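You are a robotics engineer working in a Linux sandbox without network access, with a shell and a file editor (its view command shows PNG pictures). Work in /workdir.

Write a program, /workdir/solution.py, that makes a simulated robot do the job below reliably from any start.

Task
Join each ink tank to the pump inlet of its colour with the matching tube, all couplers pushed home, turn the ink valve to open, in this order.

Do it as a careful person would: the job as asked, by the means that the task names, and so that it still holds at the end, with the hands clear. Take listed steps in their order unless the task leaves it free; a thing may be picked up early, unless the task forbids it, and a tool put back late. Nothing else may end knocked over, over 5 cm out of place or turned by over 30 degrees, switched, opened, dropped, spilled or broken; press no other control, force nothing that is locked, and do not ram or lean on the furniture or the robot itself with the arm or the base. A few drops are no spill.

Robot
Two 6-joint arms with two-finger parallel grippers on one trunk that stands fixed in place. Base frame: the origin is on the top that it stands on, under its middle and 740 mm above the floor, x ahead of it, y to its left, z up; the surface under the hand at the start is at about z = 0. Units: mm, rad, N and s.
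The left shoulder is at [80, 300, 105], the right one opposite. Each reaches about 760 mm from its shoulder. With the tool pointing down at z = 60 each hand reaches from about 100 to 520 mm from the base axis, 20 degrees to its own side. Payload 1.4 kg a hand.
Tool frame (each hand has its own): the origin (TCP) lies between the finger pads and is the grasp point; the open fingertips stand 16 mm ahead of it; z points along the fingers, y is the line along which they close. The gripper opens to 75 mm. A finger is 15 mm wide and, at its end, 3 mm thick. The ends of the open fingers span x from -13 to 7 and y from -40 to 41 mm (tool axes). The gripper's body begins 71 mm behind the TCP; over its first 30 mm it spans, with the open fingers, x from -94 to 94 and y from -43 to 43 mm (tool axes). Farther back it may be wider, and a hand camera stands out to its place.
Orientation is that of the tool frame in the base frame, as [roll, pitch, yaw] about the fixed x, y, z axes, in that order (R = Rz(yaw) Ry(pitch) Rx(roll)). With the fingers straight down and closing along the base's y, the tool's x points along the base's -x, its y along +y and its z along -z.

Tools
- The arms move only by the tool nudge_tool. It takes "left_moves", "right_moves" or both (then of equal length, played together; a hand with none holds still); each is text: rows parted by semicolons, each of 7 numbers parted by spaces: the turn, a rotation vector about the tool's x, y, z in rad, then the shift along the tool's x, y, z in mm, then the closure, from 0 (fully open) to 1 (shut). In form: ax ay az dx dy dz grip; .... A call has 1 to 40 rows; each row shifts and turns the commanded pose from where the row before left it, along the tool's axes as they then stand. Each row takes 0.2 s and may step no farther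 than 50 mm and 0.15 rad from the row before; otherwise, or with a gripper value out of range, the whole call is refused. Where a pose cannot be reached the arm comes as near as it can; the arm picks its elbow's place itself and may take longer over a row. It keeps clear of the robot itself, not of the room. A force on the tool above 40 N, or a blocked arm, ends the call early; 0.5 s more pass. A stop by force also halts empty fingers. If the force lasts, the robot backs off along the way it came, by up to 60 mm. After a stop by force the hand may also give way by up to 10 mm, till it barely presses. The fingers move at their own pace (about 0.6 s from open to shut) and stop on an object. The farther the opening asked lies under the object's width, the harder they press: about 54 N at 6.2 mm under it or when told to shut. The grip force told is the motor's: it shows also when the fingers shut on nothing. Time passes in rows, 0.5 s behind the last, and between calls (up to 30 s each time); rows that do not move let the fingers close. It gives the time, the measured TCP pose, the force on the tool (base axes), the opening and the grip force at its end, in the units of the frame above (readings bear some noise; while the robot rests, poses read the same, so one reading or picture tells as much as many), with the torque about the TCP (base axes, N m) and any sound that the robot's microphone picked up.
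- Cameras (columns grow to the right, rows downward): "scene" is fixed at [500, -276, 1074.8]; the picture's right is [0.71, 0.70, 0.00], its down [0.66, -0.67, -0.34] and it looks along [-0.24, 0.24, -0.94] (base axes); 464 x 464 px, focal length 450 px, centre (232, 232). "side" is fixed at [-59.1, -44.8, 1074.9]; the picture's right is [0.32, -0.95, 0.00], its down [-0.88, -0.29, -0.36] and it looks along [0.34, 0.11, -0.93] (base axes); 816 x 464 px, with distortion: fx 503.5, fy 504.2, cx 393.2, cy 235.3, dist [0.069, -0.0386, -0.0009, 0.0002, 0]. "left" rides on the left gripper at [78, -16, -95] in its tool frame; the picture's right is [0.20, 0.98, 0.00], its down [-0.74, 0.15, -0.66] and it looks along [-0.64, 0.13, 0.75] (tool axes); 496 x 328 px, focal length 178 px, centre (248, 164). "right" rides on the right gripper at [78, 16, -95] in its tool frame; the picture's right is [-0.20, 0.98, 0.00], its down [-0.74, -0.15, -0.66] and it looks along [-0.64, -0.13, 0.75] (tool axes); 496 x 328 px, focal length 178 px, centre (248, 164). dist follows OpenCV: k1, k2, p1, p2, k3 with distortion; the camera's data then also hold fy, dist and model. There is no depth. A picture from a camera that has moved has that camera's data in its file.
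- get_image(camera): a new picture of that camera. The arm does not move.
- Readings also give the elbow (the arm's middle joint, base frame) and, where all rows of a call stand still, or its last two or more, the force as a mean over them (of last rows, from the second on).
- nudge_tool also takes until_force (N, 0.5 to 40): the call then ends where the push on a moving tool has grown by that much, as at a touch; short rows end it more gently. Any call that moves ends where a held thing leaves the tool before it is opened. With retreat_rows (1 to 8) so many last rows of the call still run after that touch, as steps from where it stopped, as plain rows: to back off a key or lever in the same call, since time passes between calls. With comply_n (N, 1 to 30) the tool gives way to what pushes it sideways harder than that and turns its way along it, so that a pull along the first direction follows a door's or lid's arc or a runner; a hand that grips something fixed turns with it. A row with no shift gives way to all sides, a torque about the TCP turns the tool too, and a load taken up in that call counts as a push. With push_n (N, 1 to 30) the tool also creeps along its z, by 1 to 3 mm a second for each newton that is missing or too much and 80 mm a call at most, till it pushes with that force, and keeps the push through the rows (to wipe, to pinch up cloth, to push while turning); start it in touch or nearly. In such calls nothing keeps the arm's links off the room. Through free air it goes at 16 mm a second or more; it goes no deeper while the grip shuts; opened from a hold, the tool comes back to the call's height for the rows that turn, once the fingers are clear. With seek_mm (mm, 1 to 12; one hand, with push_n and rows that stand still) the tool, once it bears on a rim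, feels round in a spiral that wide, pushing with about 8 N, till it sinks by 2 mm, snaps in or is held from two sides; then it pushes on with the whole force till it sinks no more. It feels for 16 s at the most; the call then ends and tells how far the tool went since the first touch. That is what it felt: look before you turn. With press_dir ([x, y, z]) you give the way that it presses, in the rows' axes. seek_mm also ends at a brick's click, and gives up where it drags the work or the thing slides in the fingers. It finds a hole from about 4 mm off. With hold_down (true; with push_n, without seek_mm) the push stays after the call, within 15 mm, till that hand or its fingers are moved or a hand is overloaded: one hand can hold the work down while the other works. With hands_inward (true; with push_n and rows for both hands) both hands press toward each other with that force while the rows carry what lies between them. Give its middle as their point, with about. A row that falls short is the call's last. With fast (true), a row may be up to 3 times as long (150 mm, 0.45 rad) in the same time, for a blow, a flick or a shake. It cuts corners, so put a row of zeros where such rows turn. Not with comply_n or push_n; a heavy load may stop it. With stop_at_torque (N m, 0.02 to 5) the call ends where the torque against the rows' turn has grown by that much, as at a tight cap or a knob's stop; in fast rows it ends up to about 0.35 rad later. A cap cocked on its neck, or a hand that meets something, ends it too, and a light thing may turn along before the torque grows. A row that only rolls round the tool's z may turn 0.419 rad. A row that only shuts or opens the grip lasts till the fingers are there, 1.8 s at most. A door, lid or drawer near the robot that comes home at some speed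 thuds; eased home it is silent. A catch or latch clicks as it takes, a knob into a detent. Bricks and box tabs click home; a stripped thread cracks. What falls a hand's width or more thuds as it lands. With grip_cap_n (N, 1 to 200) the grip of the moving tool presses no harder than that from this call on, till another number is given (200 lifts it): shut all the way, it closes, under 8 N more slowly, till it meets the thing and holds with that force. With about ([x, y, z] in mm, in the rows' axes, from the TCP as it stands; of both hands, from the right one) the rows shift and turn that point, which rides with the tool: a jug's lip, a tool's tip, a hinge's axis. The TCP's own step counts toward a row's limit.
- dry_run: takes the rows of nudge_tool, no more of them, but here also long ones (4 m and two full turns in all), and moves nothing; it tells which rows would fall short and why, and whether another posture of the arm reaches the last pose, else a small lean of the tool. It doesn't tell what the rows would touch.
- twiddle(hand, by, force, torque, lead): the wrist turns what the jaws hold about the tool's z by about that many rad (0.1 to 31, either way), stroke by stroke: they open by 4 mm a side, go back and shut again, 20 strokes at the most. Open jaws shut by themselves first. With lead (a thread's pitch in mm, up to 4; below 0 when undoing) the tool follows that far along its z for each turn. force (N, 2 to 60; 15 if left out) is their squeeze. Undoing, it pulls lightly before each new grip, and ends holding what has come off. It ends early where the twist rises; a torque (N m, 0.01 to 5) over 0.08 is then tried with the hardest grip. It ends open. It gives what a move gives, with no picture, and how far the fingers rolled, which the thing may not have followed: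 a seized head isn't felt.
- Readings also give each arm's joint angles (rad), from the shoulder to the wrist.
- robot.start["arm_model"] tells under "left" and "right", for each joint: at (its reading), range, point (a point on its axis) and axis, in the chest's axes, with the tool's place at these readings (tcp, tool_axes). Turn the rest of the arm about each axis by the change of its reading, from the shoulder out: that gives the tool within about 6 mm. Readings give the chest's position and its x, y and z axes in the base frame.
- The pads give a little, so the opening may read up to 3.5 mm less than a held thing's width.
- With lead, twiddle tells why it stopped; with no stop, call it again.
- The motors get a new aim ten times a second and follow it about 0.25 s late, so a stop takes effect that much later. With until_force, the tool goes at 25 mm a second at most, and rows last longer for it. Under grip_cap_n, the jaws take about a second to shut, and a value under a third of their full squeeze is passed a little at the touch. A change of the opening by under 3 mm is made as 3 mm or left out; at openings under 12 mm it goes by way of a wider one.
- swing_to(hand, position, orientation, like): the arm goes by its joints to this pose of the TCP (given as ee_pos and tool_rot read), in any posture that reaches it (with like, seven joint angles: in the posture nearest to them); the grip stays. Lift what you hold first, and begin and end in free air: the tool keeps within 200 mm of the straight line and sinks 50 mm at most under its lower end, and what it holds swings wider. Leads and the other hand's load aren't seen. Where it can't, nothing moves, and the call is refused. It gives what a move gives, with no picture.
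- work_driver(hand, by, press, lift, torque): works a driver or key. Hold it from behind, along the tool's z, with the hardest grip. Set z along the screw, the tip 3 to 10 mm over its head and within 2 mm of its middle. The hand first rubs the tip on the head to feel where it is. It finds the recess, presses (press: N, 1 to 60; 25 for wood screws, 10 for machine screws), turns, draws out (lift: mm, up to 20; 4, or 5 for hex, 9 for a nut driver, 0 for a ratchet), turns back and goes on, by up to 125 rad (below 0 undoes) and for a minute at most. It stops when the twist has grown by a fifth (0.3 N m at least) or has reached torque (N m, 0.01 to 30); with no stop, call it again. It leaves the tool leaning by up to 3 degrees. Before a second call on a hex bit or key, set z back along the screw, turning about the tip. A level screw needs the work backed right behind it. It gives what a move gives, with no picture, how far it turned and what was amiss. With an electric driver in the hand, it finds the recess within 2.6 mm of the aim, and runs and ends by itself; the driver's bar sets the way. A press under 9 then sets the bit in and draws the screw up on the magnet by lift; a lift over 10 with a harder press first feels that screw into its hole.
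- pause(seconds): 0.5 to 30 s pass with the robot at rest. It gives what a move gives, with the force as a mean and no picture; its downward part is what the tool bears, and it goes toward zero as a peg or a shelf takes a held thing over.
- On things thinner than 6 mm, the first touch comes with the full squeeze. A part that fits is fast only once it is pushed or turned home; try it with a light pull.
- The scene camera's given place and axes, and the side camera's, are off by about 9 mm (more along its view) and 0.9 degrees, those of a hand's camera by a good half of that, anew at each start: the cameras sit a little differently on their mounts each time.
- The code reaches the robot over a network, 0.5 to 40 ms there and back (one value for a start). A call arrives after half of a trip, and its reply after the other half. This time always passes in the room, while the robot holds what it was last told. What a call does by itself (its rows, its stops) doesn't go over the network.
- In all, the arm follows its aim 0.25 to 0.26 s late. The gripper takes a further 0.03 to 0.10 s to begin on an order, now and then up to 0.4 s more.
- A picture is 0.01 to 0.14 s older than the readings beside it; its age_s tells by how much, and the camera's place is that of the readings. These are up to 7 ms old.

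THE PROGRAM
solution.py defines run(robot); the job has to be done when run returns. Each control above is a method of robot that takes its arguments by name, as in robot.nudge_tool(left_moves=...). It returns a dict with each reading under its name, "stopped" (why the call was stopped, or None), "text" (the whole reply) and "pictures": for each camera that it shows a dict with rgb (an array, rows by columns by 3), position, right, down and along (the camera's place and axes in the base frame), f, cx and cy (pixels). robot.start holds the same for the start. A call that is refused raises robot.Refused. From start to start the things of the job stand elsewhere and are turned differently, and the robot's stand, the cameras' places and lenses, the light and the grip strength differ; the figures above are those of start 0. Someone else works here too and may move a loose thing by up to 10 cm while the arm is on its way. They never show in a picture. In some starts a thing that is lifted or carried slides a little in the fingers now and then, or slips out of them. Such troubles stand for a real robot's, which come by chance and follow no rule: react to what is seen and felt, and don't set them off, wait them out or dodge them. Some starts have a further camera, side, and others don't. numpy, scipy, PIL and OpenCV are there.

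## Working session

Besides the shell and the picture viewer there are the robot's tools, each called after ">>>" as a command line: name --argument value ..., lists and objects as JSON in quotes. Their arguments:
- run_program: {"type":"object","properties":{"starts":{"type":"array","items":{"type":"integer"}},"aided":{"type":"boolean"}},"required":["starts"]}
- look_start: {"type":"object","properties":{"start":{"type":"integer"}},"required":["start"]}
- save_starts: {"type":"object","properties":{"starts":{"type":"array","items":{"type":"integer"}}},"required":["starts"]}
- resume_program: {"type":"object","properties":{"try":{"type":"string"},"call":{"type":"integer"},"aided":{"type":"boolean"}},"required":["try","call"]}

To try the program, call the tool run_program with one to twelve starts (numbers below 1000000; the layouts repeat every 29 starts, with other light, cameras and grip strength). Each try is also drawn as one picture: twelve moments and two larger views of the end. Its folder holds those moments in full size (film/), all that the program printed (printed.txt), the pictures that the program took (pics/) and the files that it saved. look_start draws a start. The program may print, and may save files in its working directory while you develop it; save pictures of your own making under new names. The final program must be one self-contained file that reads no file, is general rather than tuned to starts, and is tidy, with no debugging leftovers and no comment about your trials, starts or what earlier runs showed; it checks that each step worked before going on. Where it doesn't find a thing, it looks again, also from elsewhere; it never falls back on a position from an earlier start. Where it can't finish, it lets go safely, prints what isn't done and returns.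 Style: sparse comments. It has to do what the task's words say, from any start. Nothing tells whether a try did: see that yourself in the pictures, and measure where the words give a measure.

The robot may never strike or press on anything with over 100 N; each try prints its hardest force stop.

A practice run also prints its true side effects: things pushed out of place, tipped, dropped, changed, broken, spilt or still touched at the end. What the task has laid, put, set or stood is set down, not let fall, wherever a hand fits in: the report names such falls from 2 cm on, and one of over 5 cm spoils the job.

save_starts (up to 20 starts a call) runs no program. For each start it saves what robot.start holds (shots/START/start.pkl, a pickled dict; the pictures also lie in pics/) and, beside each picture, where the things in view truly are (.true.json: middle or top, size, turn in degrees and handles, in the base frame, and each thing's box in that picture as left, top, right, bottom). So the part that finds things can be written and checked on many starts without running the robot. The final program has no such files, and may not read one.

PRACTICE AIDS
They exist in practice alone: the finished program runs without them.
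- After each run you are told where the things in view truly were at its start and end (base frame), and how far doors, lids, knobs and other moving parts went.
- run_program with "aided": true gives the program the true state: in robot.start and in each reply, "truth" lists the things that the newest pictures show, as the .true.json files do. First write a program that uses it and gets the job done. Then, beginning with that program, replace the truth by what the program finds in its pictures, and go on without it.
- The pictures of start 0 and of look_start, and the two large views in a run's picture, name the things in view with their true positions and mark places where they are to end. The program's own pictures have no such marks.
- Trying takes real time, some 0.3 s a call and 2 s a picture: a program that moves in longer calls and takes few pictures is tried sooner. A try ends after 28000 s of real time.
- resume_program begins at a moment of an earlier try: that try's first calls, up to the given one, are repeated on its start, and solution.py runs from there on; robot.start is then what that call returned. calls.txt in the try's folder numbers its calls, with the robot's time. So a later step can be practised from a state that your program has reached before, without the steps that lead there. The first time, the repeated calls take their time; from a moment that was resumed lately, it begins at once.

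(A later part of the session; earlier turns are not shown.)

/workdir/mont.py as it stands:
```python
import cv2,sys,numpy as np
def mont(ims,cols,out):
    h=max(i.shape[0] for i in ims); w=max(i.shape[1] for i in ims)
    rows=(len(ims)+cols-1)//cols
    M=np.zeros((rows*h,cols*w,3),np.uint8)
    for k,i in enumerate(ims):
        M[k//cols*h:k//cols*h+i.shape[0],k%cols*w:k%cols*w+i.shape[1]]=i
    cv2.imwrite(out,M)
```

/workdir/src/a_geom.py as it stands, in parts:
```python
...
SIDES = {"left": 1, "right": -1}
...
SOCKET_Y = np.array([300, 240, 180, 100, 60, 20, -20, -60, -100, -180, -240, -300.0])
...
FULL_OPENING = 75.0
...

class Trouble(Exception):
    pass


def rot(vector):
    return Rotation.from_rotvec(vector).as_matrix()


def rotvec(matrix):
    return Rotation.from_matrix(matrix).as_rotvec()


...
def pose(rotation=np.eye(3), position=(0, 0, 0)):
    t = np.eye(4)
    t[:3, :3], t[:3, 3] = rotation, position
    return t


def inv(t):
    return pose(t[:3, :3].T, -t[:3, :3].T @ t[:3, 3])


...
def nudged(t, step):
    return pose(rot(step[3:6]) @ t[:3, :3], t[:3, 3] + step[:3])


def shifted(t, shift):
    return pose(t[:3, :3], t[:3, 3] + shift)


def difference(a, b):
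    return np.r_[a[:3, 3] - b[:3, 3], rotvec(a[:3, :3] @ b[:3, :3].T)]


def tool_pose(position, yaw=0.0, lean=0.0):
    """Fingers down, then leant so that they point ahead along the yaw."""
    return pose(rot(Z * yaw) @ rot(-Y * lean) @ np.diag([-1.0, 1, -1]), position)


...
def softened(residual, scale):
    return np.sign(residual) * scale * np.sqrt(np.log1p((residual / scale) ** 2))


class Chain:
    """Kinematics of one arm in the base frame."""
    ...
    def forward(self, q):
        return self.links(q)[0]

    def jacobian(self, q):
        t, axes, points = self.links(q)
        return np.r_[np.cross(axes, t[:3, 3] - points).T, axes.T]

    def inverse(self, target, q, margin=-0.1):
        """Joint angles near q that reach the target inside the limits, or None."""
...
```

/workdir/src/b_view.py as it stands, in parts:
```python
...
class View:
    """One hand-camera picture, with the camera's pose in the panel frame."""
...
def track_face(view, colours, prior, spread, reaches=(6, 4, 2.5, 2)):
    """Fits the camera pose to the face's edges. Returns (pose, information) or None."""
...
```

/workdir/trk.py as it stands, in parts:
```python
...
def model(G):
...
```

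```bash
cd /workdir; cat > src/d_arm.py <<'E'


class Arm:
    """One arm: learns how its readings and its soft joints err, and moves in the panel frame."""

    def __init__(self, robot, name):
        self.robot, self.name, self.side = robot, name, SIDES[name]
        start = robot.start
        chest = pose(np.array(start["chest axes"]).T, start["chest position"])
        self.chain = Chain(start["arm_model"][name], chest)
        self.read(start)
        self.nominal_mount = self.mount = inv(self.chain.forward(self.q)) @ camera_pose(start["pictures"][name])
        self.command, self.grip = self.q.copy(), 0.0
        self.band = DEAD_BAND.copy()
        self.model, self.local, self.sightings = np.zeros(15), np.zeros(6), []
        self.colours = ["any"] * len(SOCKET_Y)

    def read(self, reply):
        self.reply = reply
        self.q = np.array(reply[self.name + "_joint angles"])[self.chain.used]
        self.opening = reply[self.name + "_opening"]

    @staticmethod
    def panel(model):
        return pose(rot(Z * model[8]), (PANEL_X + model[6], model[7], 0))

    def predicted(self, q, model):
        return inv(self.panel(model)) @ self.chain.forward(q + model[:6]) @ nudged(np.eye(4), model[9:])

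    @property
    def tool(self):
        return nudged(self.predicted(self.q, self.model), self.local)

    def solve(self, target, q=None, margin=0.03):
        """The joint readings at which the tool would be at the target, or None."""
        flange = pose(rot(-self.local[3:]) @ target[:3, :3], target[:3, 3] - self.local[:3])
        flange = self.panel(self.model) @ flange @ inv(nudged(np.eye(4), self.model[9:]))
        q = self.chain.inverse(flange, (self.q if q is None else q) + self.model[:6], -0.3)
        if q is None:
            return None
        q = q - self.model[:6]
        return q if np.all((q > self.chain.low + margin) & (q < self.chain.high - margin)) else None

    def play(self, commands, grips=None, free=True, **options):
        """Sends one row for each set of joint commands."""
        grips = [self.grip] * len(commands) if grips is None else grips
        before, slack = self.q, self.command - self.q
        last, rows = self.chain.forward(self.command), []
        for command, grip in zip(commands, grips):
            target = self.chain.forward(command)
            step = inv(last) @ target
            count = int(max(np.linalg.norm(step[:3, 3]) / 48, np.linalg.norm(rotvec(step[:3, :3])) / 0.145)) + 1
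            for part in between(last, target, count):
                step, last = inv(last) @ part, part
                rows.append(" ".join(f"{v:.5f}" for v in (*rotvec(step[:3, :3]), *step[:3, 3], grip)))
        whole = True
        for first in range(0, len(rows), 40):
            self.read(self.robot.nudge_tool(**{self.name + "_moves": ";".join(rows[first:first + 40])}, **options))
            if self.reply["stopped"] or "out of reach" in self.reply["text"]:
                whole = False
                break
        self.grip, self.command = grips[-1], commands[-1]
        if not whole:
            self.command = self.q.copy()
        elif free:
            self.learn_friction(before, slack, max(np.abs(c - before).max() for c in commands))
        return whole

    def learn_friction(self, before, old_slack, travel):
        """A joint that moves trails its command by the dead band; one that rests, by no more."""
        slack, moved = self.command - self.q, self.q - before
        if travel < 0.12:
            turned = (abs(moved) > 5e-4) & (slack * old_slack < 0) & (abs(old_slack) > 0.95 * self.band)
            self.band = np.where(turned, 0.5 * self.band + 0.25 * abs(slack - old_slack), self.band)
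            self.band = np.clip(self.band, 0.4 * DEAD_BAND, 2.5 * DEAD_BAND)
            slack = np.where(abs(moved) > 5e-4, np.sign(moved) * self.band, slack)
        self.command = self.q + np.clip(slack, -self.band, self.band)

    def path(self, targets, pace):
        """Joint readings along straight lines through the targets, or None."""
        last, q, path = self.tool, self.q, []
        for target in targets:
            change = difference(target, last)
            count = int(max(np.linalg.norm(change[:3]), np.linalg.norm(change[3:]) * 300) / pace) + 1
            for part in between(last, target, count):
                q = self.solve(part, q, -0.05)
                if q is None:
                    return None
                path.append(q)
            last = target
        return path

    def led(self, path):
        """Commands that run ahead of the path by the dead band."""
        commands, slack, last = [], self.command - self.q, self.q
        for q in path:
            slack = np.where(abs(q - last) > 6e-4, np.sign(q - last) * self.band, np.clip(slack, -self.band, self.band))
            commands.append(np.clip(q + slack, self.chain.low + 0.01, self.chain.high - 0.01))
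            last = q
        return commands

    def move(self, *targets, opening=None, pace=35, free=True):
        path = self.path(targets, pace)
        if path is None:
            raise Trouble(f"the {self.name} arm cannot reach that pose")
        if opening is not None:
            self.grip = 1 - opening / FULL_OPENING
        return self.play(self.led(path), free=free)

    def settle(self, target, tolerance=1.0, tries=3):
        for _ in range(tries):
            if np.linalg.norm(difference(target, self.tool) * [1, 1, 1, 70, 70, 70]) < tolerance:
                return
            self.move(target)

    def set_opening(self, opening):
        self.play([self.command], [1 - opening / FULL_OPENING], free=False)

    def picture(self):
        picture = self.robot.get_image(camera=self.name)["pictures"][self.name]
        return View(picture, self.tool @ self.mount, self.mount, self.opening)

    def sighted(self, q, camera, information):
        """Refits joint offsets, the panel's place and the camera's seat to the latest sightings."""
        spread = np.linalg.inv(information + np.diag(1 / (10 * MODEL_SPREAD) ** 2)) + np.diag(MODEL_SPREAD ** 2)
        self.sightings.append((q, camera, np.linalg.inv(np.linalg.cholesky(spread))))
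        kept = self.sightings[:8] + self.sightings[8:][-16:]

        def cost(model):
            misses = [weight @ difference(self.predicted(q, model) @ self.mount, seen) for q, seen, weight in kept]
            return np.r_[softened(np.ravel(misses), 2.5), model / MODEL_PRIOR]

        self.model = least_squares(cost, self.model, x_scale=MODEL_PRIOR, max_nfev=6).x

    def look(self):
        """Takes a picture and, where it shows the face, corrects the tool's pose by it."""
        view = self.picture()
        view.tracked = False
        wide = len(self.sightings) < 6
        found = track_face(view, self.colours, view.camera, MODEL_SPREAD * 6, (10, 6, 4, 2.5, 2) if wide else (6, 4, 2.5, 2))
        if found:
            self.sighted(self.q, *found)
            expected = self.predicted(self.q, self.model) @ self.mount
            gain = np.linalg.solve(found[1] + np.diag(1 / MODEL_SPREAD ** 2), found[1])
            view.camera, view.tracked = nudged(expected, gain @ difference(found[0], expected)), True
            self.local = difference(view.tool, self.predicted(self.q, self.model))
        return view
E
python3 - <<'E'
s=open('/workdir/src/a_geom.py').read()
s=s.replace('''class Trouble''','''PANEL_X = 435.0
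DEAD_BAND = np.array([4.5, 9.5, 10.5, 10.5, 7.5, 8.0]) / 1000
MODEL_SPREAD = np.array([1.2, 1.2, 1.2, 0.007, 0.007, 0.007])
# Joint offsets; the panel's x, y and yaw; shift and turn of the hand.
MODEL_PRIOR = np.array([0.02, 0.02, 0.02, 0.04, 0.04, 0.06, 60, 300, 0.1, 1, 1, 1, 0.008, 0.008, 0.008])


class Trouble''')
s=s.replace('''def tool_pose''','''def between(a, b, count):
    change = difference(b, a)
    return [nudged(a, change * (k + 1) / count) for k in range(count)]


def camera_pose(picture):
    axes = np.c_[picture["right"], picture["down"], picture["along"]]
    return pose(Rotation.from_matrix(axes).as_matrix(), picture["position"])


def tool_pose''')
open('/workdir/src/a_geom.py','w').write(s)
E
cat > dev.py <<'E'


import pickle, time
np.set_printoptions(precision=2, suppress=True, linewidth=200)
LOG = []
def out(*a):
    with open('out.txt', 'a') as f: print(*a, file=f)
def dg(d): return np.r_[d[:3], np.degrees(d[3:])]
E
cat > ex2.py <<'E'
def run(robot):
    a=Arm(robot,'left')
    # rough: panel y from truth-free guess is not needed here
    rec=[]
    def st(tag,T):
        r=a.reply; out(tag,'err',dg(difference(a.tool,T)),'band',a.band*1e3,'F',r['left_wrist_force'],r['stopped'] or '')
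    rng=np.random.default_rng(0)
    for k in range(5):
        T=tool_pose([-130+rng.uniform(-30,30),rng.uniform(-50,330),rng.uniform(70,130)],rng.uniform(-.4,.4),rng.uniform(.3,.75))
        a.move(T); st('big',T)
        for i in range(2): a.move(T); st('  set',T)
        for j in range(2):
            T=shifted(T,rng.normal(0,2,3))
            a.move(T); st(' small',T)
            a.move(T); st('  set',T)
    T=tool_pose([-270,200,100],0,.73); a.move(tool_pose([-200,200,130],0,.73),T,opening=0)
    T=tool_pose([-270,200,30],0,.73); a.move(T); a.settle(T)
    c0=a.chain.forward(a.command)
    for d in [(0,0,-20),(0,0,-30),(0,0,-40),(0,0,-50),(0,0,-60),(0,10,-60),(0,20,-60),(0,-10,-60),(0,-20,-60),(0,0,-60),(10,0,-60),(20,0,-60),(-10,0,-60),(-20,0,-60),(0,0,-40),(0,0,0)]:
        c=a.chain.inverse(shifted(c0,d),a.command); a.play([c],free=False)
        a.read(robot.pause(seconds=1))
        r=a.reply; J=a.chain.jacobian(a.q); tau=J.T@np.r_[r['left_wrist_force'],np.array(r['left_ft_torque'])*1000]
        out(d,dg(difference(a.chain.forward(a.q),c0)),'slack',(c-a.q)*1e3,'F',r['left_wrist_force'],r['left_ft_torque'],'tau',tau.round())
        rec.append((c,a.q,J,r['left_wrist_force'],r['left_ft_torque']))
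    pickle.dump(rec,open('rec.pkl','wb'))
    a.move(tool_pose([-200,200,130],0,.73))
E
cat src/*.py dev.py ex2.py > solution.py; python3 -c "import solution"
```

```text
(no output)
```

>>> run_program --starts '[6]'

```text
start 6: the program ran to its end; ended at 72 s after 73 calls; force stops 0; side effects: none; picture: runs/009_start6/film.png
truly, at the start (base frame, mm): magenta ink tube middle [249.0, 356.0, 3.0]; magenta coupler middle [338.0, 414.0, 8.0], turned -75.0 degrees; magenta coupler middle [355.0, 352.0, 8.0], turned -75.0 degrees; cyan ink tube middle [264.0, 277.0, 4.0]; cyan coupler middle [372.0, 297.0, 7.0], turned -92.0 degrees; cyan coupler middle [356.0, 245.0, 7.0], turned -91.0 degrees; white ink tube middle [282.0, 198.0, 3.0]; white coupler middle [388.0, 190.0, 8.0], turned -110.0 degrees; white coupler middle [364.0, 131.0, 8.0], turned -112.0 degrees; black ink tube middle [264.0, 58.0, 3.0]; black coupler middle [369.0, 50.0, 8.0], turned -112.0 degrees; black coupler middle [345.0, -10.0, 8.0], turned -112.0 degrees; yellow ink tube middle [213.0, -81.0, 3.0]; yellow coupler middle [318.0, -68.0, 8.0], turned -100.0 degrees; yellow coupler middle [307.0, -130.0, 8.0], turned -100.0 degrees; green ink tube middle [262.0, -217.0, 3.0]
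truly, at the end (base frame, mm): magenta ink tube middle [249.0, 356.0, 3.0]; magenta coupler middle [338.0, 414.0, 8.0], turned -75.0 degrees; magenta coupler middle [355.0, 352.0, 8.0], turned -75.0 degrees; cyan ink tube middle [264.0, 277.0, 4.0]; cyan coupler middle [372.0, 297.0, 7.0], turned -92.0 degrees; cyan coupler middle [356.0, 245.0, 7.0], turned -91.0 degrees; white ink tube middle [282.0, 198.0, 3.0]; white coupler middle [388.0, 190.0, 8.0], turned -110.0 degrees; white coupler middle [364.0, 131.0, 8.0], turned -112.0 degrees; black ink tube middle [264.0, 58.0, 3.0]; black coupler middle [369.0, 50.0, 8.0], turned -112.0 degrees; black coupler middle [345.0, -10.0, 8.0], turned -112.0 degrees; yellow ink tube middle [213.0, -81.0, 3.0]; yellow coupler middle [318.0, -68.0, 8.0], turned -100.0 degrees; yellow coupler middle [307.0, -130.0, 8.0], turned -100.0 degrees; green ink tube middle [262.0, -217.0, 3.0]
```

```bash
cd /workdir; cut -c1-230 runs/009_start6/out.txt
```

```text
big err [ 0.41 -0.38 -2.8  -0.18  0.17  0.12] band [ 4.5  9.5 10.5 10.5  7.5  8. ] F [-0.4, -0.4, 1.0] 
  set err [-0.81  1.5  -1.47  0.83  0.12 -0.3 ] band [ 4.5  9.5 10.5 10.5  7.5  8. ] F [-0.3, 0.6, -1.1] 
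  set err [ 1.45 -2.12  1.78 -1.32 -0.33  0.74] band [ 3.98  9.5   9.29 10.5   6.89  8.  ] F [1.0, -2.0, 0.8] 
 small err [-2.51  1.94 -1.11  0.82  0.79 -0.26] band [ 3.98  9.5   7.63 10.5   6.89  7.3 ] F [-0.6, -0.3, -0.9] 
  set err [ 3.54 -2.24  2.8  -0.67 -1.09  0.32] band [ 3.98  9.5   7.54 10.5   6.89  7.  ] F [0.9, -1.5, 1.4] 
 small err [-4.47  2.36 -3.    0.79  1.08 -0.33] band [ 3.4   9.19  7.54 10.5   5.3   7.  ] F [-0.3, 2.1, -1.7] 
  set err [ 2.9  -1.23  1.22 -0.52 -0.47  0.24] band [ 3.4   9.19  7.54 10.5   5.14  7.  ] F [-0.2, 0.2, -1.8] 
big err [-1.53 -0.41 -0.51  0.21  0.12 -0.88] band [ 3.4   9.19  7.54 10.5   5.14  7.  ] F [-0.3, -0.8, -0.3] 
  set err [ 1.49  1.25 -0.57  0.21  0.09 -0.06] band [ 2.8   9.19  7.54 10.5   5.14  7.  ] F [-1.2, 0.4, -0.3] 
  set err [-2.31 -0.62  0.92 -0.14  0.02 -0.04] band [2.15 9.19 6.96 8.48 4.73 7.  ] F [0.9, 0.3, 0.0] 
 small err [ 2.   -0.03 -1.69 -0.03 -0.07  0.13] band [2.15 7.06 7.42 8.48 4.75 7.  ] F [-0.1, 0.0, 0.0] 
  set err [-2.29  1.82  0.15  0.35  0.3  -0.3 ] band [2.15 5.7  7.42 6.37 4.75 7.  ] F [0.8, -0.5, -0.2] 
 small err [-0.97 -0.83  0.01 -0.35  0.32 -0.01] band [2.44 5.42 7.42 6.37 4.75 6.71] F [-1.0, 0.4, 0.1] 
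  set err [ 1.7  -0.27  0.5   0.02 -0.39 -0.25] band [2.44 5.45 7.6  6.37 4.74 5.74] F [0.0, -0.6, 0.0] 
big err [-1.16 -4.47 -0.44 -0.1   0.09  0.24] band [2.44 5.45 7.6  6.37 4.74 5.74] F [0.7, 0.1, 0.4] 
  set err [ 0.46  0.43  0.66  0.41 -0.19  0.02] band [2.44 5.45 7.6  6.37 4.74 5.74] F [0.6, 0.4, 0.4] 
  set err [ 0.3   1.22 -0.29  0.16  0.08  0.12] band [2.2  5.45 7.6  6.37 4.74 5.74] F [0.9, -0.7, 0.2] 
 small err [ 1.17  1.58  0.25  0.06 -0.23  0.03] band [4.07 5.45 7.6  6.37 5.33 5.74] F [0.4, -0.5, 0.3] 
  set err [ 0.28  0.38 -0.24  0.02 -0.07 -0.13] band [4.07 5.68 7.6  6.37 5.33 5.74] F [-0.6, 1.8, -1.1] 
 small err [ 0.46 -0.27  0.03 -0.29  0.14  0.15] band [4.07 6.31 7.6  6.37 5.33 5.74] F [-0.1, 0.4, 0.3] 
  set err [-1.45  0.07 -0.02  0.35  0.   -0.43] band [3.2  6.31 7.6  6.37 5.33 5.74] F [0.9, -1.0, 1.1] 
big err [-0.56  0.29 -2.27  0.04  0.09  0.1 ] band [3.2  6.31 7.6  6.37 5.33 5.74] F [-0.3, 2.2, -1.1] 
  set err [ 0.96  0.63  0.21  0.01 -0.    0.28] band [3.2  6.31 7.6  6.37 5.33 5.74] F [-0.2, 0.2, -0.8] 
  set err [-0.01 -1.33  2.82 -0.5  -0.33 -0.13] band [2.76 6.31 7.6  6.37 5.33 5.74] F [1.8, 0.2, 0.8] 
 small err [ 0.52 -0.29  2.6  -0.2  -0.18 -0.08] band [2.44 7.36 7.6  6.37 5.33 5.74] F [-1.4, -0.9, 0.9] 
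  set err [-0.66 -0.12  0.07  0.12 -0.18  0.26] band [2.44 7.36 7.6  6.37 5.33 5.74] F [-0.4, 0.1, 0.6] 
 small err [-0.75 -0.4  -0.92  0.04  0.26 -0.09] band [2.8  7.36 7.57 6.37 4.87 6.04] F [-0.4, -0.1, 0.5] 
  set err [ 1.35  0.05  2.83 -0.23 -0.29  0.02] band [2.29 6.47 7.57 6.37 4.87 6.04] F [0.4, -0.8, 0.3] 
big err [ 1.29  2.8  -1.12 -0.07  0.07 -0.12] band [2.29 6.47 7.57 6.37 4.87 6.04] F [-1.2, -0.8, -0.4] 
  set err [ 0.21  1.3  -0.15  0.02  0.16 -0.12] band [2.29 6.47 7.57 6.37 4.87 6.04] F [1.8, 0.5, -1.5] 
  set err [-0.1  -1.15 -1.52 -0.13 -0.08 -0.26] band [1.95 6.47 5.86 6.37 4.87 6.04] F [0.6, 0.0, 0.0] 
 small err [-2.12 -0.42 -2.45  0.19  0.61 -0.35] band [2.94 5.64 5.86 6.37 4.87 5.31] F [-1.4, 0.7, -1.2] 
  set err [ 0.85 -1.17  1.51 -0.27 -0.27  0.41] band [2.94 5.22 5.86 6.37 4.56 5.31] F [0.9, -1.2, 0.7] 
 small err [-0.66 -0.31  0.49 -0.18  0.13 -0.33] band [2.94 5.46 6.25 6.37 3.61 5.31] F [0.4, -0.4, 0.7] 
  set err [-0.15  0.1   0.09  0.29 -0.04  0.28] band [2.94 5.46 6.25 6.37 3.61 5.31] F [-0.1, -1.0, 0.7] 
(0, 0, -20) [0. 0. 0. 0. 0. 0.] slack [ -0.    14.97  76.   -90.97   0.    -0.  ] F [-0.9, 0.1, 4.6] [0.0, 0.57, -0.07] tau [  149.  -308. -1100.    50.  -339.   -55.]
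(0, 0, -30) [0. 0. 0. 0. 0. 0.] slack [  -0.     27.57  113.06 -140.62   -0.     -0.  ] F [-0.7, 0.2, 3.8] [-0.04, 0.58, -0.07] tau [ 119. -258. -894.   54. -382.  -33.]
(0, 0, -40) [ 0.12 -0.43  0.08 -0.11 -0.03  0.  ] slack [  -0.     44.32  149.43 -191.75   -0.     -0.  ] F [-0.7, 0.4, 4.8] [-0.03, 0.57, -0.1] tau [  128.  -346. -1131.    65.  -293.   -70.]
(0, 0, -50) [ 0.12 -0.35  0.08 -0.03 -0.03 -0.09] slack [  -0.     65.94  185.04 -248.98    0.      2.  ] F [-1.4, 0.7, 4.2] [-0.04, 0.58, -0.09] tau [ 156. -263. -848.  188. -430.  -69.]
(0, 0, -60) [ 0.12 -0.35  0.08 -0.03 -0.03 -0.09] slack [  -0.     93.29  219.79 -311.08   -0.      2.  ] F [-0.4, 1.4, 5.0] [-0.01, 0.56, -0.08] tau [ -27. -299. -954.  274. -159. -112.]
(0, 10, -60) [ 0.12 -0.35  0.08 -0.03 -0.03 -0.09] slack [ -28.01    8.3   243.14 -272.1    -6.74  -33.39] F [-0.7, 0.2, 3.7] [-0.05, 0.57, -0.05] tau [  99. -262. -878.   45. -378.  -10.]
(0, 20, -60) [ 0.22 -0.24  0.08 -0.03 -0.03 -0.03] slack [ -61.43  -84.27  264.03 -227.65  -15.85  -76.32] F [-0.3, -1.2, 4.2] [-0.02, 0.56, -0.1] tau [  256.  -370. -1353.  -275.  -358.    -7.]
(0, -10, -60) [ 0.22 -0.24  0.08 -0.03 -0.03 -0.03] slack [  24.2   171.4   194.31 -344.62    5.11   31.6 ] F [-0.9, 0.9, 4.8] [-0.01, 0.57, -0.09] tau [  85. -295. -979.  206. -285.  -98.]
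(0, -20, -60) [-0.07 -0.36 -0.07 -0.06  0.08 -0.05] slack [  43.71  243.39  166.95 -372.98   11.07   56.69] F [-0.9, 0.8, 5.2] [-0.04, 0.59, -0.09] tau [   96.  -366. -1142.   145.  -290.   -73.]
(0, 0, -60) [-0.07 -0.36 -0.07 -0.06  0.08 -0.05] slack [   1.     93.29  219.79 -311.08    2.      2.  ] F [-0.9, 0.1, 4.5] [-0.06, 0.58, -0.1] tau [  179.  -354. -1127.    -2.  -379.   -37.]
(10, 0, -60) [-0.07 -0.36 -0.07 -0.06  0.08 -0.05] slack [ -90.38   81.94  229.01 -381.16  -22.2  -111.91] F [-0.7, 1.7, 4.6] [-0.05, 0.58, -0.1] tau [  -8. -269. -781.  340. -249. -114.]
(20, 0, -60) [-0.07 -0.36 -0.07 -0.06  0.08 -0.05] slack [-175.96   82.92  235.31 -451.2   -50.37 -214.23] F [-0.6, 0.1, 4.4] [-0.04, 0.56, -0.07] tau [  119.  -334. -1103.    -2.  -312.   -28.]
(-10, 0, -60) [-0.07 -0.36 -0.07 -0.06  0.08 -0.05] slack [  97.11  116.96  208.02 -242.23   20.29  126.17] F [-0.2, 0.9, 4.9] [0.0, 0.56, -0.1] tau [   26.  -309. -1046.   168.  -169.  -112.]
(-20, 0, -60) [-0.07 -0.36 -0.07 -0.06  0.08 -0.05] slack [ 196.45  151.79  194.15 -176.16   30.94  257.79] F [-1.0, 0.3, 4.2] [-0.05, 0.55, -0.07] tau [ 138. -308. -985.   60. -366.  -30.]
(0, 0, -40) [-0.07 -0.36 -0.07 -0.06  0.08 -0.05] slack [   1.     44.32  149.43 -191.75    2.      2.  ] F [-0.3, 0.9, 5.0] [-0.04, 0.53, -0.08] tau [   16.  -364. -1115.   124.  -154.   -71.]
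(0, 0, 0) [-0.07 -0.36 -0.07 -0.06  0.08 -0.05] slack [ 1. -0. -0.  2.  2.  2.] F [0.1, 1.7, 5.0] [0.0, 0.55, -0.06] tau [-128. -282. -908.  318.  -54. -117.]
```

```bash
cd /workdir; cat > ex2.py <<'E'
def run(robot):
    a=Arm(robot,'left')
    rec=[]
    def rd(tag):
        r=a.reply; T=pose(Rotation.from_euler('xyz',r['left_tool_rot']).as_matrix(),r['left_ee_pos'])
        rec.append((tag,a.command.copy(),a.q.copy(),T,r['left_wrist_force'],r['left_ft_torque'],r['t'],r['text']))
    def step(c,tag,n=1,p=True):
        a.play([a.command+(c-a.command)*(k+1)/n for k in range(n)],free=False); rd(tag)
        if p: a.read(robot.pause(seconds=1)); rd('p')
    T=tool_pose([-90,200,90],0,.73)
    a.play(a.path([T],35),free=False); rd('big'); a.read(robot.pause(seconds=1)); rd('p')
    c=a.command.copy()
    for d in list(range(3,31,3))+list(range(27,-1,-3)): step(c+d/1000,'s',p=d%15==0)
    for d in (25,5,25,10,30,0,40,20): step(c+d/1000,'j')
    for d in (0,25,5,25,10,30,0,40,20): step(c+d/1000,'r',n=4)
    a.play(a.path([tool_pose([-90,200,130],0,.73)],35),free=False); a.set_opening(0)
    a.play(a.path([tool_pose([-90,40,130],0,.73),tool_pose([-70,40,25],0,.73)],35),free=False); rd('down')
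    c0=a.chain.forward(a.command)
    for d in [(0,0,-20),(0,0,-30),(0,0,-40),(0,0,-50),(0,0,-60),(0,10,-60),(0,20,-60),(0,-10,-60),(0,-20,-60),(0,0,-60),(10,0,-60),(20,0,-60),(-10,0,-60),(-20,0,-60),(0,0,-40),(0,0,0)]:
        c=a.chain.inverse(shifted(c0,d),a.command); a.play([c],free=False)
        a.read(robot.pause(seconds=1)); rd(d)
    pickle.dump((rec,a.chain),open('rec.pkl','wb')) if 0 else pickle.dump((rec,robot.start['arm_model']),open('rec.pkl','wb'))
    a.move(tool_pose([-100,200,130],0,.73))
E
cat src/*.py dev.py ex2.py > solution.py; python3 -c "import solution"
```

```text
(no output)
```

>>> run_program --starts '[8]'

```text
start 8: the program ran to its end; ended at 109 s after 96 calls; force stops 1, the hardest at 40 N; side effects: none; picture: runs/010_start8/film.png
truly, at the start (base frame, mm): magenta ink tube middle [229.0, 211.0, 3.0]; magenta coupler middle [317.0, 270.0, 8.0], turned -74.0 degrees; magenta coupler middle [335.0, 208.0, 8.0], turned -74.0 degrees; cyan ink tube middle [260.0, 74.0, 3.0]; cyan coupler middle [364.0, 93.0, 8.0], turned -97.0 degrees; cyan coupler middle [356.0, 29.0, 8.0], turned -97.0 degrees; white ink tube middle [253.0, -25.0, 3.0]; white coupler middle [359.0, -30.0, 8.0], turned -110.0 degrees; white coupler middle [337.0, -90.0, 8.0], turned -110.0 degrees; black ink tube middle [294.0, -158.0, 3.0]; black coupler middle [400.0, -167.0, 8.0], turned -112.0 degrees; black coupler middle [376.0, -226.0, 8.0], turned -112.0 degrees; yellow ink tube middle [196.0, -169.0, 5.0]; yellow coupler middle [301.0, -181.0, 8.0], turned -113.0 degrees; yellow coupler middle [276.0, -239.0, 7.0], turned -114.0 degrees; green ink tube middle [237.0, -377.0, 3.0]
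truly, at the end (base frame, mm): magenta ink tube middle [229.0, 211.0, 3.0]; magenta coupler middle [317.0, 270.0, 8.0], turned -74.0 degrees; magenta coupler middle [335.0, 208.0, 8.0], turned -74.0 degrees; cyan ink tube middle [259.0, 69.0, 3.0]; cyan coupler middle [364.0, 93.0, 8.0], turned -95.0 degrees; cyan coupler middle [354.0, 41.0, 8.0], turned -85.0 degrees; white ink tube middle [253.0, -25.0, 3.0]; white coupler middle [359.0, -30.0, 8.0], turned -110.0 degrees; white coupler middle [337.0, -90.0, 8.0], turned -110.0 degrees; black ink tube middle [294.0, -158.0, 3.0]; black coupler middle [400.0, -167.0, 8.0], turned -112.0 degrees; black coupler middle [376.0, -226.0, 8.0], turned -112.0 degrees; yellow ink tube middle [196.0, -169.0, 5.0]; yellow coupler middle [301.0, -181.0, 8.0], turned -113.0 degrees; yellow coupler middle [276.0, -239.0, 7.0], turned -114.0 degrees; green ink tube middle [237.0, -377.0, 3.0]
```

```bash
cd /workdir; cat > t5.py <<'E'
from t1 import *
rec,am=pickle.load(open('runs/010_start8/rec.pkl','rb'))
ch=Chain(am['left'],pose(position=(0,0,105)))
np.set_printoptions(precision=1)
c0=rec[0][1]; q0=rec[0][2]; last=None
for tag,c,q,T,F,M,t,txt in rec:
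    if isinstance(tag,str):
        if tag=='p':
            if abs(q-last).max()>0.0005: print('      pause',((q-last)*1e3).round())
        else: print(tag,round((c-c0)[0]*1e3),((q-q0)*1e3).round().astype(int),'slack',((c-q)*1e3).round().astype(int))
    else:
        J=ch.jacobian(q); tau=J.T@np.r_[F,np.array(M)*1000]
        print(tag,T[:3,3],'sl',((c-q)*1e3).round().astype(int),F,'tau',tau.round().astype(int))
    last=q
E
python3 t5.py
```

```text
big 0 [0 0 0 0 0 0] slack [  1  -8  14 -12   8   0]
      pause [0. 0. 2. 0. 0. 0.]
s 3 [ 2 -1 12 -5  4  0] slack [ 2 -4  5 -4  7  3]
s 6 [ 6 -1 12 -5 12  5] slack [ 1 -1  8 -1  2  1]
s 9 [ 7 -1 16 -5 12  5] slack [3 2 7 2 5 4]
s 12 [13  2 23 -3 21 12] slack [ 0  2  3  3 -1  0]
s 15 [14  2 26 -3 21 12] slack [2 5 3 6 2 3]
      pause [2. 0. 0. 1. 0. 0.]
s 18 [18 11 26  7 24 19] slack [ 1 -1  6 -1  2 -1]
s 21 [19 11 28  7 24 21] slack [3 2 7 2 5 0]
s 24 [21 11 32  7 26 21] slack [4 5 6 5 6 3]
s 27 [21 13 35 12 26 21] slack [7 6 6 3 9 6]
s 30 [32 16 35 16 38 31] slack [-1  6  9  2  0 -1]
s 27 [32 16 35 18 37 31] slack [-4  3  6 -3 -2 -4]
s 24 [28 16 35 18 37 29] slack [-3  0  3 -6 -5 -5]
s 21 [23 16 35 18 26 24] slack [-1 -3  0 -9  3 -3]
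s 18 [23 16 33 18 26 26] slack [ -4  -6  -1 -12   0  -8]
s 15 [21 14 33 16 26 24] slack [ -5  -7  -4 -13  -3  -9]
s 12 [18 11 32 12 23 17] slack [ -5  -7  -6 -12  -3  -5]
s 9 [18  9 26 12 23 17] slack [ -8  -8  -3 -15  -6  -8]
s 6 [16  6 26  9 21 17] slack [ -9  -8  -6 -15  -7 -11]
s 3 [ 6 -1 23  4 11  8] slack [ -2  -4  -6 -13   0  -5]
s 0 [ 6 -1 21  4  9  7] slack [ -5  -7  -7 -16  -1  -7]
      pause [ 0.  0. -2.  0.  0.  0.]
j 25 [23 11 25 14 26 21] slack [ 3  6 14 -1  7  4]
      pause [0. 0. 3. 0. 0. 1.]
j 5 [ 7  2 28  4 14  5] slack [ -1  -5  -9 -11  -1   0]
      pause [0. 0. 0. 0. 2. 0.]
j 25 [26  9 28 14 31 22] slack [ 0  8 11 -1  2  3]
      pause [0. 2. 0. 2. 0. 0.]
j 10 [19  9 28  7 26 21] slack [ -8  -7  -4  -9  -8 -11]
j 30 [32 11 40 16 38 31] slack [-1 11  4  2  0 -1]
j 0 [ 4 -1 23 -2 12  3] slack [ -3  -7  -9 -10  -4  -3]
      pause [ 0. -4.  0. -1.  0. -2.]
j 40 [37 23 53 18 44 34] slack [ 4  9  1 10  4  6]
j 20 [25 16 47 12 30 21] slack [ -4  -4 -13  -4  -2  -1]
      pause [ 0.  0. -1.  0.  0.  1.]
r 0 [ 6 -1 19  2 12 10] slack [ -5  -7  -5 -14  -4 -10]
      pause [0. 0. 0. 0. 2. 0.]
r 25 [21  9 30 14 26 22] slack [ 5  8  9 -1  7  3]
      pause [4. 2. 0. 0. 2. 0.]
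r 5 [13 -1 30  2 16 12] slack [ -7  -2 -11  -9  -3  -7]
      pause [ 0. -2.  0.  0.  0.  0.]
r 25 [26  9 32  9 30 22] slack [0 8 7 4 3 3]
r 10 [19  6 30  5 28 21] slack [ -8  -4  -6  -7 -10 -11]
r 30 [32 14 39 14 35 29] slack [-1  8  5  4  3  1]
r 0 [ 6 -1 21  2 12  3] slack [ -5  -7  -7 -14  -4  -3]
r 40 [40 28 46 28 45 38] slack [1 4 8 0 3 2]
      pause [2. 0. 0. 0. 0. 0.]
r 20 [25 14 42 18 31 26] slack [ -4  -2  -8 -10  -3  -6]
      pause [ 0.  0. -2.  0.  0.  0.]
down 403 [ 409  550 -291 -126  248  366] slack [ -6  11   8 -11  -8  -5]
(0, 0, -20) [369.9  32.9  18.1] sl [ -6  18  14   6 -11  -7] [0.3, -1.0, 0.7] tau [ 220 -316 -509 -234  -42   25]
(0, 0, -30) [374.4  26.9  12.3] sl [-6 21 22 29 -8 -7] [0.0, -1.1, 3.3] tau [  326 -1379 -1340  -525    39    70]
(0, 0, -40) [374.5  26.5   6.8] sl [ -9  30  24  17 -11  -7] [-3.1, 0.5, 8.4] tau [  691 -3045 -1778  -360   156     6]
(0, 0, -50) [374.5  26.2   6.2] sl [-13  55  30  -4 -22   2] [-7.7, 2.2, 12.8] tau [ 1384 -4351 -1661    45   207   -47]
(0, 0, -60) [374.   25.7   5.4] sl [-23  81  31 -21 -41   4] [-11.6, 3.8, 18.5] tau [ 1960 -6217 -2150   157   364   -93]
(0, 10, -60) [374.2  26.4   4.8] sl [-37  71  36   4 -41  -1] [-10.8, 2.6, 18.3] tau [ 2126 -6278 -2630  -247   291   -67]
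(0, 20, -60) [375.   27.9   4.8] sl [-39  65  36  32 -10  -9] [-11.0, 0.0, 16.6] tau [ 2983 -5745 -2720  -503  -287    73]
(0, -10, -60) [373.9  24.7   5.4] sl [-18  88  16 -23 -66  29] [-11.9, 6.6, 19.4] tau [ 1149 -6299 -1523   677   906  -279]
(0, -20, -60) [373.5  23.7   5.7] sl [-18  89  14 -45 -98  39] [-11.2, 7.5, 19.3] tau [  708 -6275 -1375   853  1209  -356]
(0, 0, -60) [374.3  25.2   5. ] sl [-34  73  32 -14 -71  12] [-11.4, 3.4, 18.6] tau [ 1979 -6259 -2280    87   517  -113]
(10, 0, -60) [375.5  24.6   5.4] sl [-44  90  18 -31 -52  14] [-16.3, 5.7, 21.6] tau [ 2594 -7034 -1553   773   443  -161]
(20, 0, -60) [378.   23.    7.4] sl [0 0 0 0 0 0] [0.8, -0.5, -0.4] tau [ -92  107 -152 -109   11   20]
(-10, 0, -60) [377.1  23.3   4.9] sl [-11  55  40  38 -68  15] [-5.5, 3.4, 15.2] tau [  385 -5332 -2566  -407   906  -160]
(-20, 0, -60) [375.4  22.2   4.6] sl [  2  42  42  75 -74   9] [-1.7, 2.1, 11.8] tau [ -189 -4387 -2766  -825   840   -77]
(0, 0, -40) [377.9  24.1   6.1] sl [-11  25  11  63 -29 -12] [-2.2, 0.2, 5.8] tau [  502 -2232 -1369  -401   148    76]
(0, 0, 0) [364.4  41.3  15.5] sl [ -2 -21  -9  17 -11  -9] [-0.7, -0.6, -1.7] tau [ 334  613  494  121 -193   50]
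```

```bash
cd /workdir; cat > t5.py <<'E'
from t1 import *
rec,am=pickle.load(open('runs/010_start8/rec.pkl','rb'))
ch=Chain(am['left'],pose(position=(0,0,105)))
np.set_printoptions(precision=1)
c0=rec[0][1]; q0=ch.inverse(rec[0][3],rec[0][2]); last=None
for tag,c,qq,T,F,M,t,txt in rec:
    q=ch.inverse(T,qq)
    if isinstance(tag,str):
        if tag=='p':
            if abs(q-last).max()>0.001: print('      pause',((q-last)*1e3).round())
        else: print(tag,round((c-c0)[0]*1e3),((q-q0)*1e3),'slack',((c-q)*1e3).round().astype(int),((qq-q)*1e3).round().astype(int))
    last=q
print(rec[3][-1]); print([r[-1] for r in rec if r[0]==(20,0,-60)][0])
E
python3 t5.py
```

```text
big 0 [0. 0. 0. 0. 0. 0.] slack [ -1  -9  13 -11   6  -1] [-2 -1 -1  0 -2 -1]
      pause [-0. -1.  1. -1. -1. -2.]
s 3 [ 0.4 -1.8 11.2 -4.2  1.9 -0.5] slack [ 1 -4  5 -4  7  3] [ 0 -1  0 -1  0  0]
s 6 [ 4.  -3.2 12.8 -5.7 10.2  4.2] slack [1 0 6 0 2 1] [ 0  1 -2  1 -1  0]
s 9 [ 4.8 -2.9 15.5 -4.6  9.3  3.7] slack [3 3 6 2 6 5] [0 0 0 0 0 1]
s 12 [10.7 -0.4 22.7 -3.2 17.7  9.8] slack [0 3 2 4 0 2] [ 0  1 -1  0  1  2]
s 15 [12.3  0.8 24.4 -2.6 18.3 10.5] slack [1 5 3 6 3 4] [0 0 1 0 0 1]
      pause [ 3. -0.  1.  0.  1.  1.]
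s 18 [16.3  9.4 26.3  7.7 22.2 19.5] slack [ 0  0  5 -1  2 -2] [ 0  0 -1 -1 -1 -1]
s 21 [18.3  9.1 27.3  7.  22.2 19.5] slack [1 3 7 3 5 1] [-1  0  0  0 -1  1]
s 24 [20.7  9.7 29.8  8.2 24.5 20.3] slack [2 5 7 4 5 3] [-2  0  1 -1 -1  0]
s 27 [20.6 12.1 33.3 12.8 23.2 20. ] slack [ 5  6  6  3 10  7] [-2 -1  1 -1  0  1]
s 30 [30.9 14.6 32.7 18.9 36.  32. ] slack [-2  6 10  0  0 -3] [-1  0  1 -3  0 -1]
      pause [-0. -1.  2. -2. -0. -1.]
s 27 [30.3 14.  34.5 18.1 34.1 30. ] slack [-5  4  5 -3 -1 -4] [0 1 0 0 0 0]
s 24 [25.9 14.4 35.5 15.9 32.8 27.9] slack [-3  1  1 -3 -3 -4] [ 0  0 -1  2  2  1]
s 21 [20.8 14.2 35.2 16.5 22.6 22.2] slack [-1 -2 -1 -7  4 -2] [ 0  0 -1  2  1  1]
s 18 [21.3 15.3 33.1 18.2 24.1 24.4] slack [ -5  -6  -2 -12   0  -7] [ 0 -1 -1  0  0  1]
s 15 [20.6 11.1 34.7 13.7 23.3 23.5] slack [ -7  -5  -7 -10  -2  -9] [-2  1 -3  2  0  0]
s 12 [15.6  7.3 31.  12.9 19.7 17.2] slack [ -5  -4  -6 -12  -2  -6] [ 0  2  0 -1  1 -1]
s 9 [16.7  7.9 25.2 12.2 19.  17.2] slack [ -9  -8  -3 -15  -4  -9] [-1  0  0  0  2 -1]
s 6 [13.6  3.3 25.6  8.7 19.2 15.8] slack [ -9  -6  -7 -14  -7 -10] [ 0  1  0  0 -1  1]
s 3 [ 5.  -2.7 22.2  3.8  8.3  8.1] slack [ -3  -3  -6 -12   1  -6] [-1  0  0  0  0 -1]
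s 0 [ 3.4 -2.5 19.5  3.4  6.8  6.8] slack [ -5  -7  -7 -15  -1  -7] [1 0 1 1 0 0]
      pause [ 0. -1.  1. -2.  1. -0.]
j 25 [19.7  9.  23.5 13.1 22.4 18.9] slack [ 4  7 14  0  9  6] [1 1 1 1 1 2]
      pause [ 4. -0.  5.  0.  1.  3.]
j 5 [ 6.6  0.5 28.7  1.4 13.4  4.5] slack [ -3  -5 -11  -8  -2   0] [-2  0 -2  3 -2  0]
      pause [ 0.  1. -1.  1.  1.  2.]
j 25 [23.8  8.  28.3 14.  28.2 20.3] slack [ 0  8 10 -1  3  4] [ 0  0 -1  0  0  1]
      pause [-0.  2. -0.  1. -1.  0.]
j 10 [17.6  7.9 28.1  6.7 23.3 20.3] slack [ -9  -7  -5  -8  -7 -11] [-1  0 -1  0  0  0]
j 30 [31.   9.8 38.1 16.4 36.8 31.5] slack [-2 11  5  2 -1 -2] [-1  0  1  0 -1 -1]
      pause [-1. -1.  1. -1. -2. -3.]
j 0 [ 3.  -3.1 21.6 -1.1 10.9  3.5] slack [ -4  -6  -9 -10  -5  -4] [-1  1  0 -1 -1 -1]
      pause [ 1. -2.  0. -2.  0. -0.]
j 40 [36.7 21.2 51.5 17.  40.9 34.5] slack [ 2 10  1 11  5  5] [-2  0  1  1  1 -1]
j 20 [22.4 13.3 48.3 10.8 25.2 19.8] slack [ -4  -2 -16  -2   1   0] [ 1  1 -2  1  2  1]
      pause [ 1.  2. -4.  1.  3.  2.]
r 0 [ 4.8 -4.1 18.7  2.7 10.2  8.6] slack [ -6  -5  -6 -14  -4  -9] [-1  2 -1 -1 -1  1]
r 25 [19.7  7.9 29.2 13.5 23.4 21.1] slack [4 8 9 0 8 3] [-1  0  0  1  0  0]
      pause [ 4.  3. -0. -1.  2. -0.]
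r 5 [10.3 -3.2 28.9  2.6 12.8 10.5] slack [ -7  -1 -11  -9  -2  -6] [ 1  1  0 -1  1  1]
      pause [ 1. -2.  2. -2.  1. -0.]
r 25 [24.1  6.6 32.3  7.9 25.4 19.6] slack [0 9 5 6 6 5] [ 0  1 -1  1  2  2]
r 10 [18.4  4.5 31.   3.5 25.2 19.9] slack [-10  -4  -8  -5  -9 -10] [-1  0 -2  2  0  1]
r 30 [29.3 14.3 36.4 14.  32.7 29.5] slack [-1  7  6  4  3  0] [ 1 -2  2  0  0 -1]
      pause [-0. -0.  1. -1. -0. -0.]
r 0 [ 3.8 -4.6 21.1  0.7 10.1  2.5] slack [ -5  -4  -8 -12  -4  -3] [ 0  2 -1  1 -1  0]
      pause [-1. -1.  0. -1. -3. -1.]
r 40 [38.4 27.7 43.8 27.6 41.9 35.9] slack [0 3 9 1 4 4] [ 0 -1  1  1  1  2]
      pause [ 2. -0.  2. -1.  1.  2.]
r 20 [22.3 14.  40.2 17.8 28.9 25.1] slack [-4 -3 -7 -9 -3 -6] [ 1 -1  1  0  0  0]
      pause [ 1.  1. -1.  1.  1.  1.]
down 403 [ 406.1  549.7 -291.6 -128.4  244.3  364.1] slack [-5  9  8 -8 -7 -4] [ 1 -1  0  2  1  1]
t: 4.8
left_ee_pos: [343.6, 199.4, 87.9]
left_tool_rot: [3.135, 0.721, 3.138]
left_wrist_force: [-0.2, 0.8, -0.6]
left_ft_torque: [-0.02, 0.0, -0.02]
left_opening: 75.0
left_finger_force: 0.1
left_joint angles: [0.456, -0.312, 0.0, 2.347, 0.44, 1.869, 0.351]
left_elbow: [5.0, 327.1, 356.1]
right_ee_pos: [306.3, -296.6, 125.7]
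right_tool_rot: [3.14, -0.017, 3.14]
right_wrist_force: [0.1, -0.8, 0.2]
right_ft_torque: [-0.02, 0.0, 0.0]
right_opening: 75.0
right_finger_force: 0.0
right_joint angles: [0.01, 0.084, 0.0, 1.738, 1.337, 1.569, 0.01]
right_elbow: [102.1, -299.8, 368.1]
left joints allow a turn about the tool's z of: [2.618, -1.745]
chest position: [-0.1, 0.1, 104.9]
chest axes: [[1.0, 0.0, 0.0], [0.0, 1.0, 0.0], [0.0, 0.0, 1.0]]
t: 98.0
left_ee_pos: [378.0, 23.0, 7.4]
left_tool_rot: [-3.119, 0.801, 3.119]
left_wrist_force: [0.8, -0.5, -0.4]
left_mean force: [-0.03, -0.07, 0.45]
left_ft_torque: [0.03, 0.02, 0.03]
left_opening: 0.0
left_finger_force: 0.1
left_joint angles: [0.867, 0.319, 0.0, 2.084, 0.122, 2.119, 0.656]
left_elbow: [126.0, 221.8, 356.0]
right_ee_pos: [306.3, -296.8, 125.7]
right_tool_rot: [3.14, -0.017, 3.14]
right_wrist_force: [0.2, 0.7, 0.7]
right_mean force: [-0.11, -0.28, 0.28]
right_ft_torque: [-0.01, 0.04, 0.0]
right_opening: 75.0
right_finger_force: 0.0
right_joint angles: [0.01, 0.084, 0.0, 1.738, 1.337, 1.569, 0.01]
right_elbow: [102.1, -299.8, 368.1]
chest position: [-0.1, 0.1, 104.9]
chest axes: [[1.0, 0.0, 0.0], [0.0, 1.0, 0.0], [0.0, 0.0, 1.0]]
stops so far: 1, the hardest at 40 N
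```

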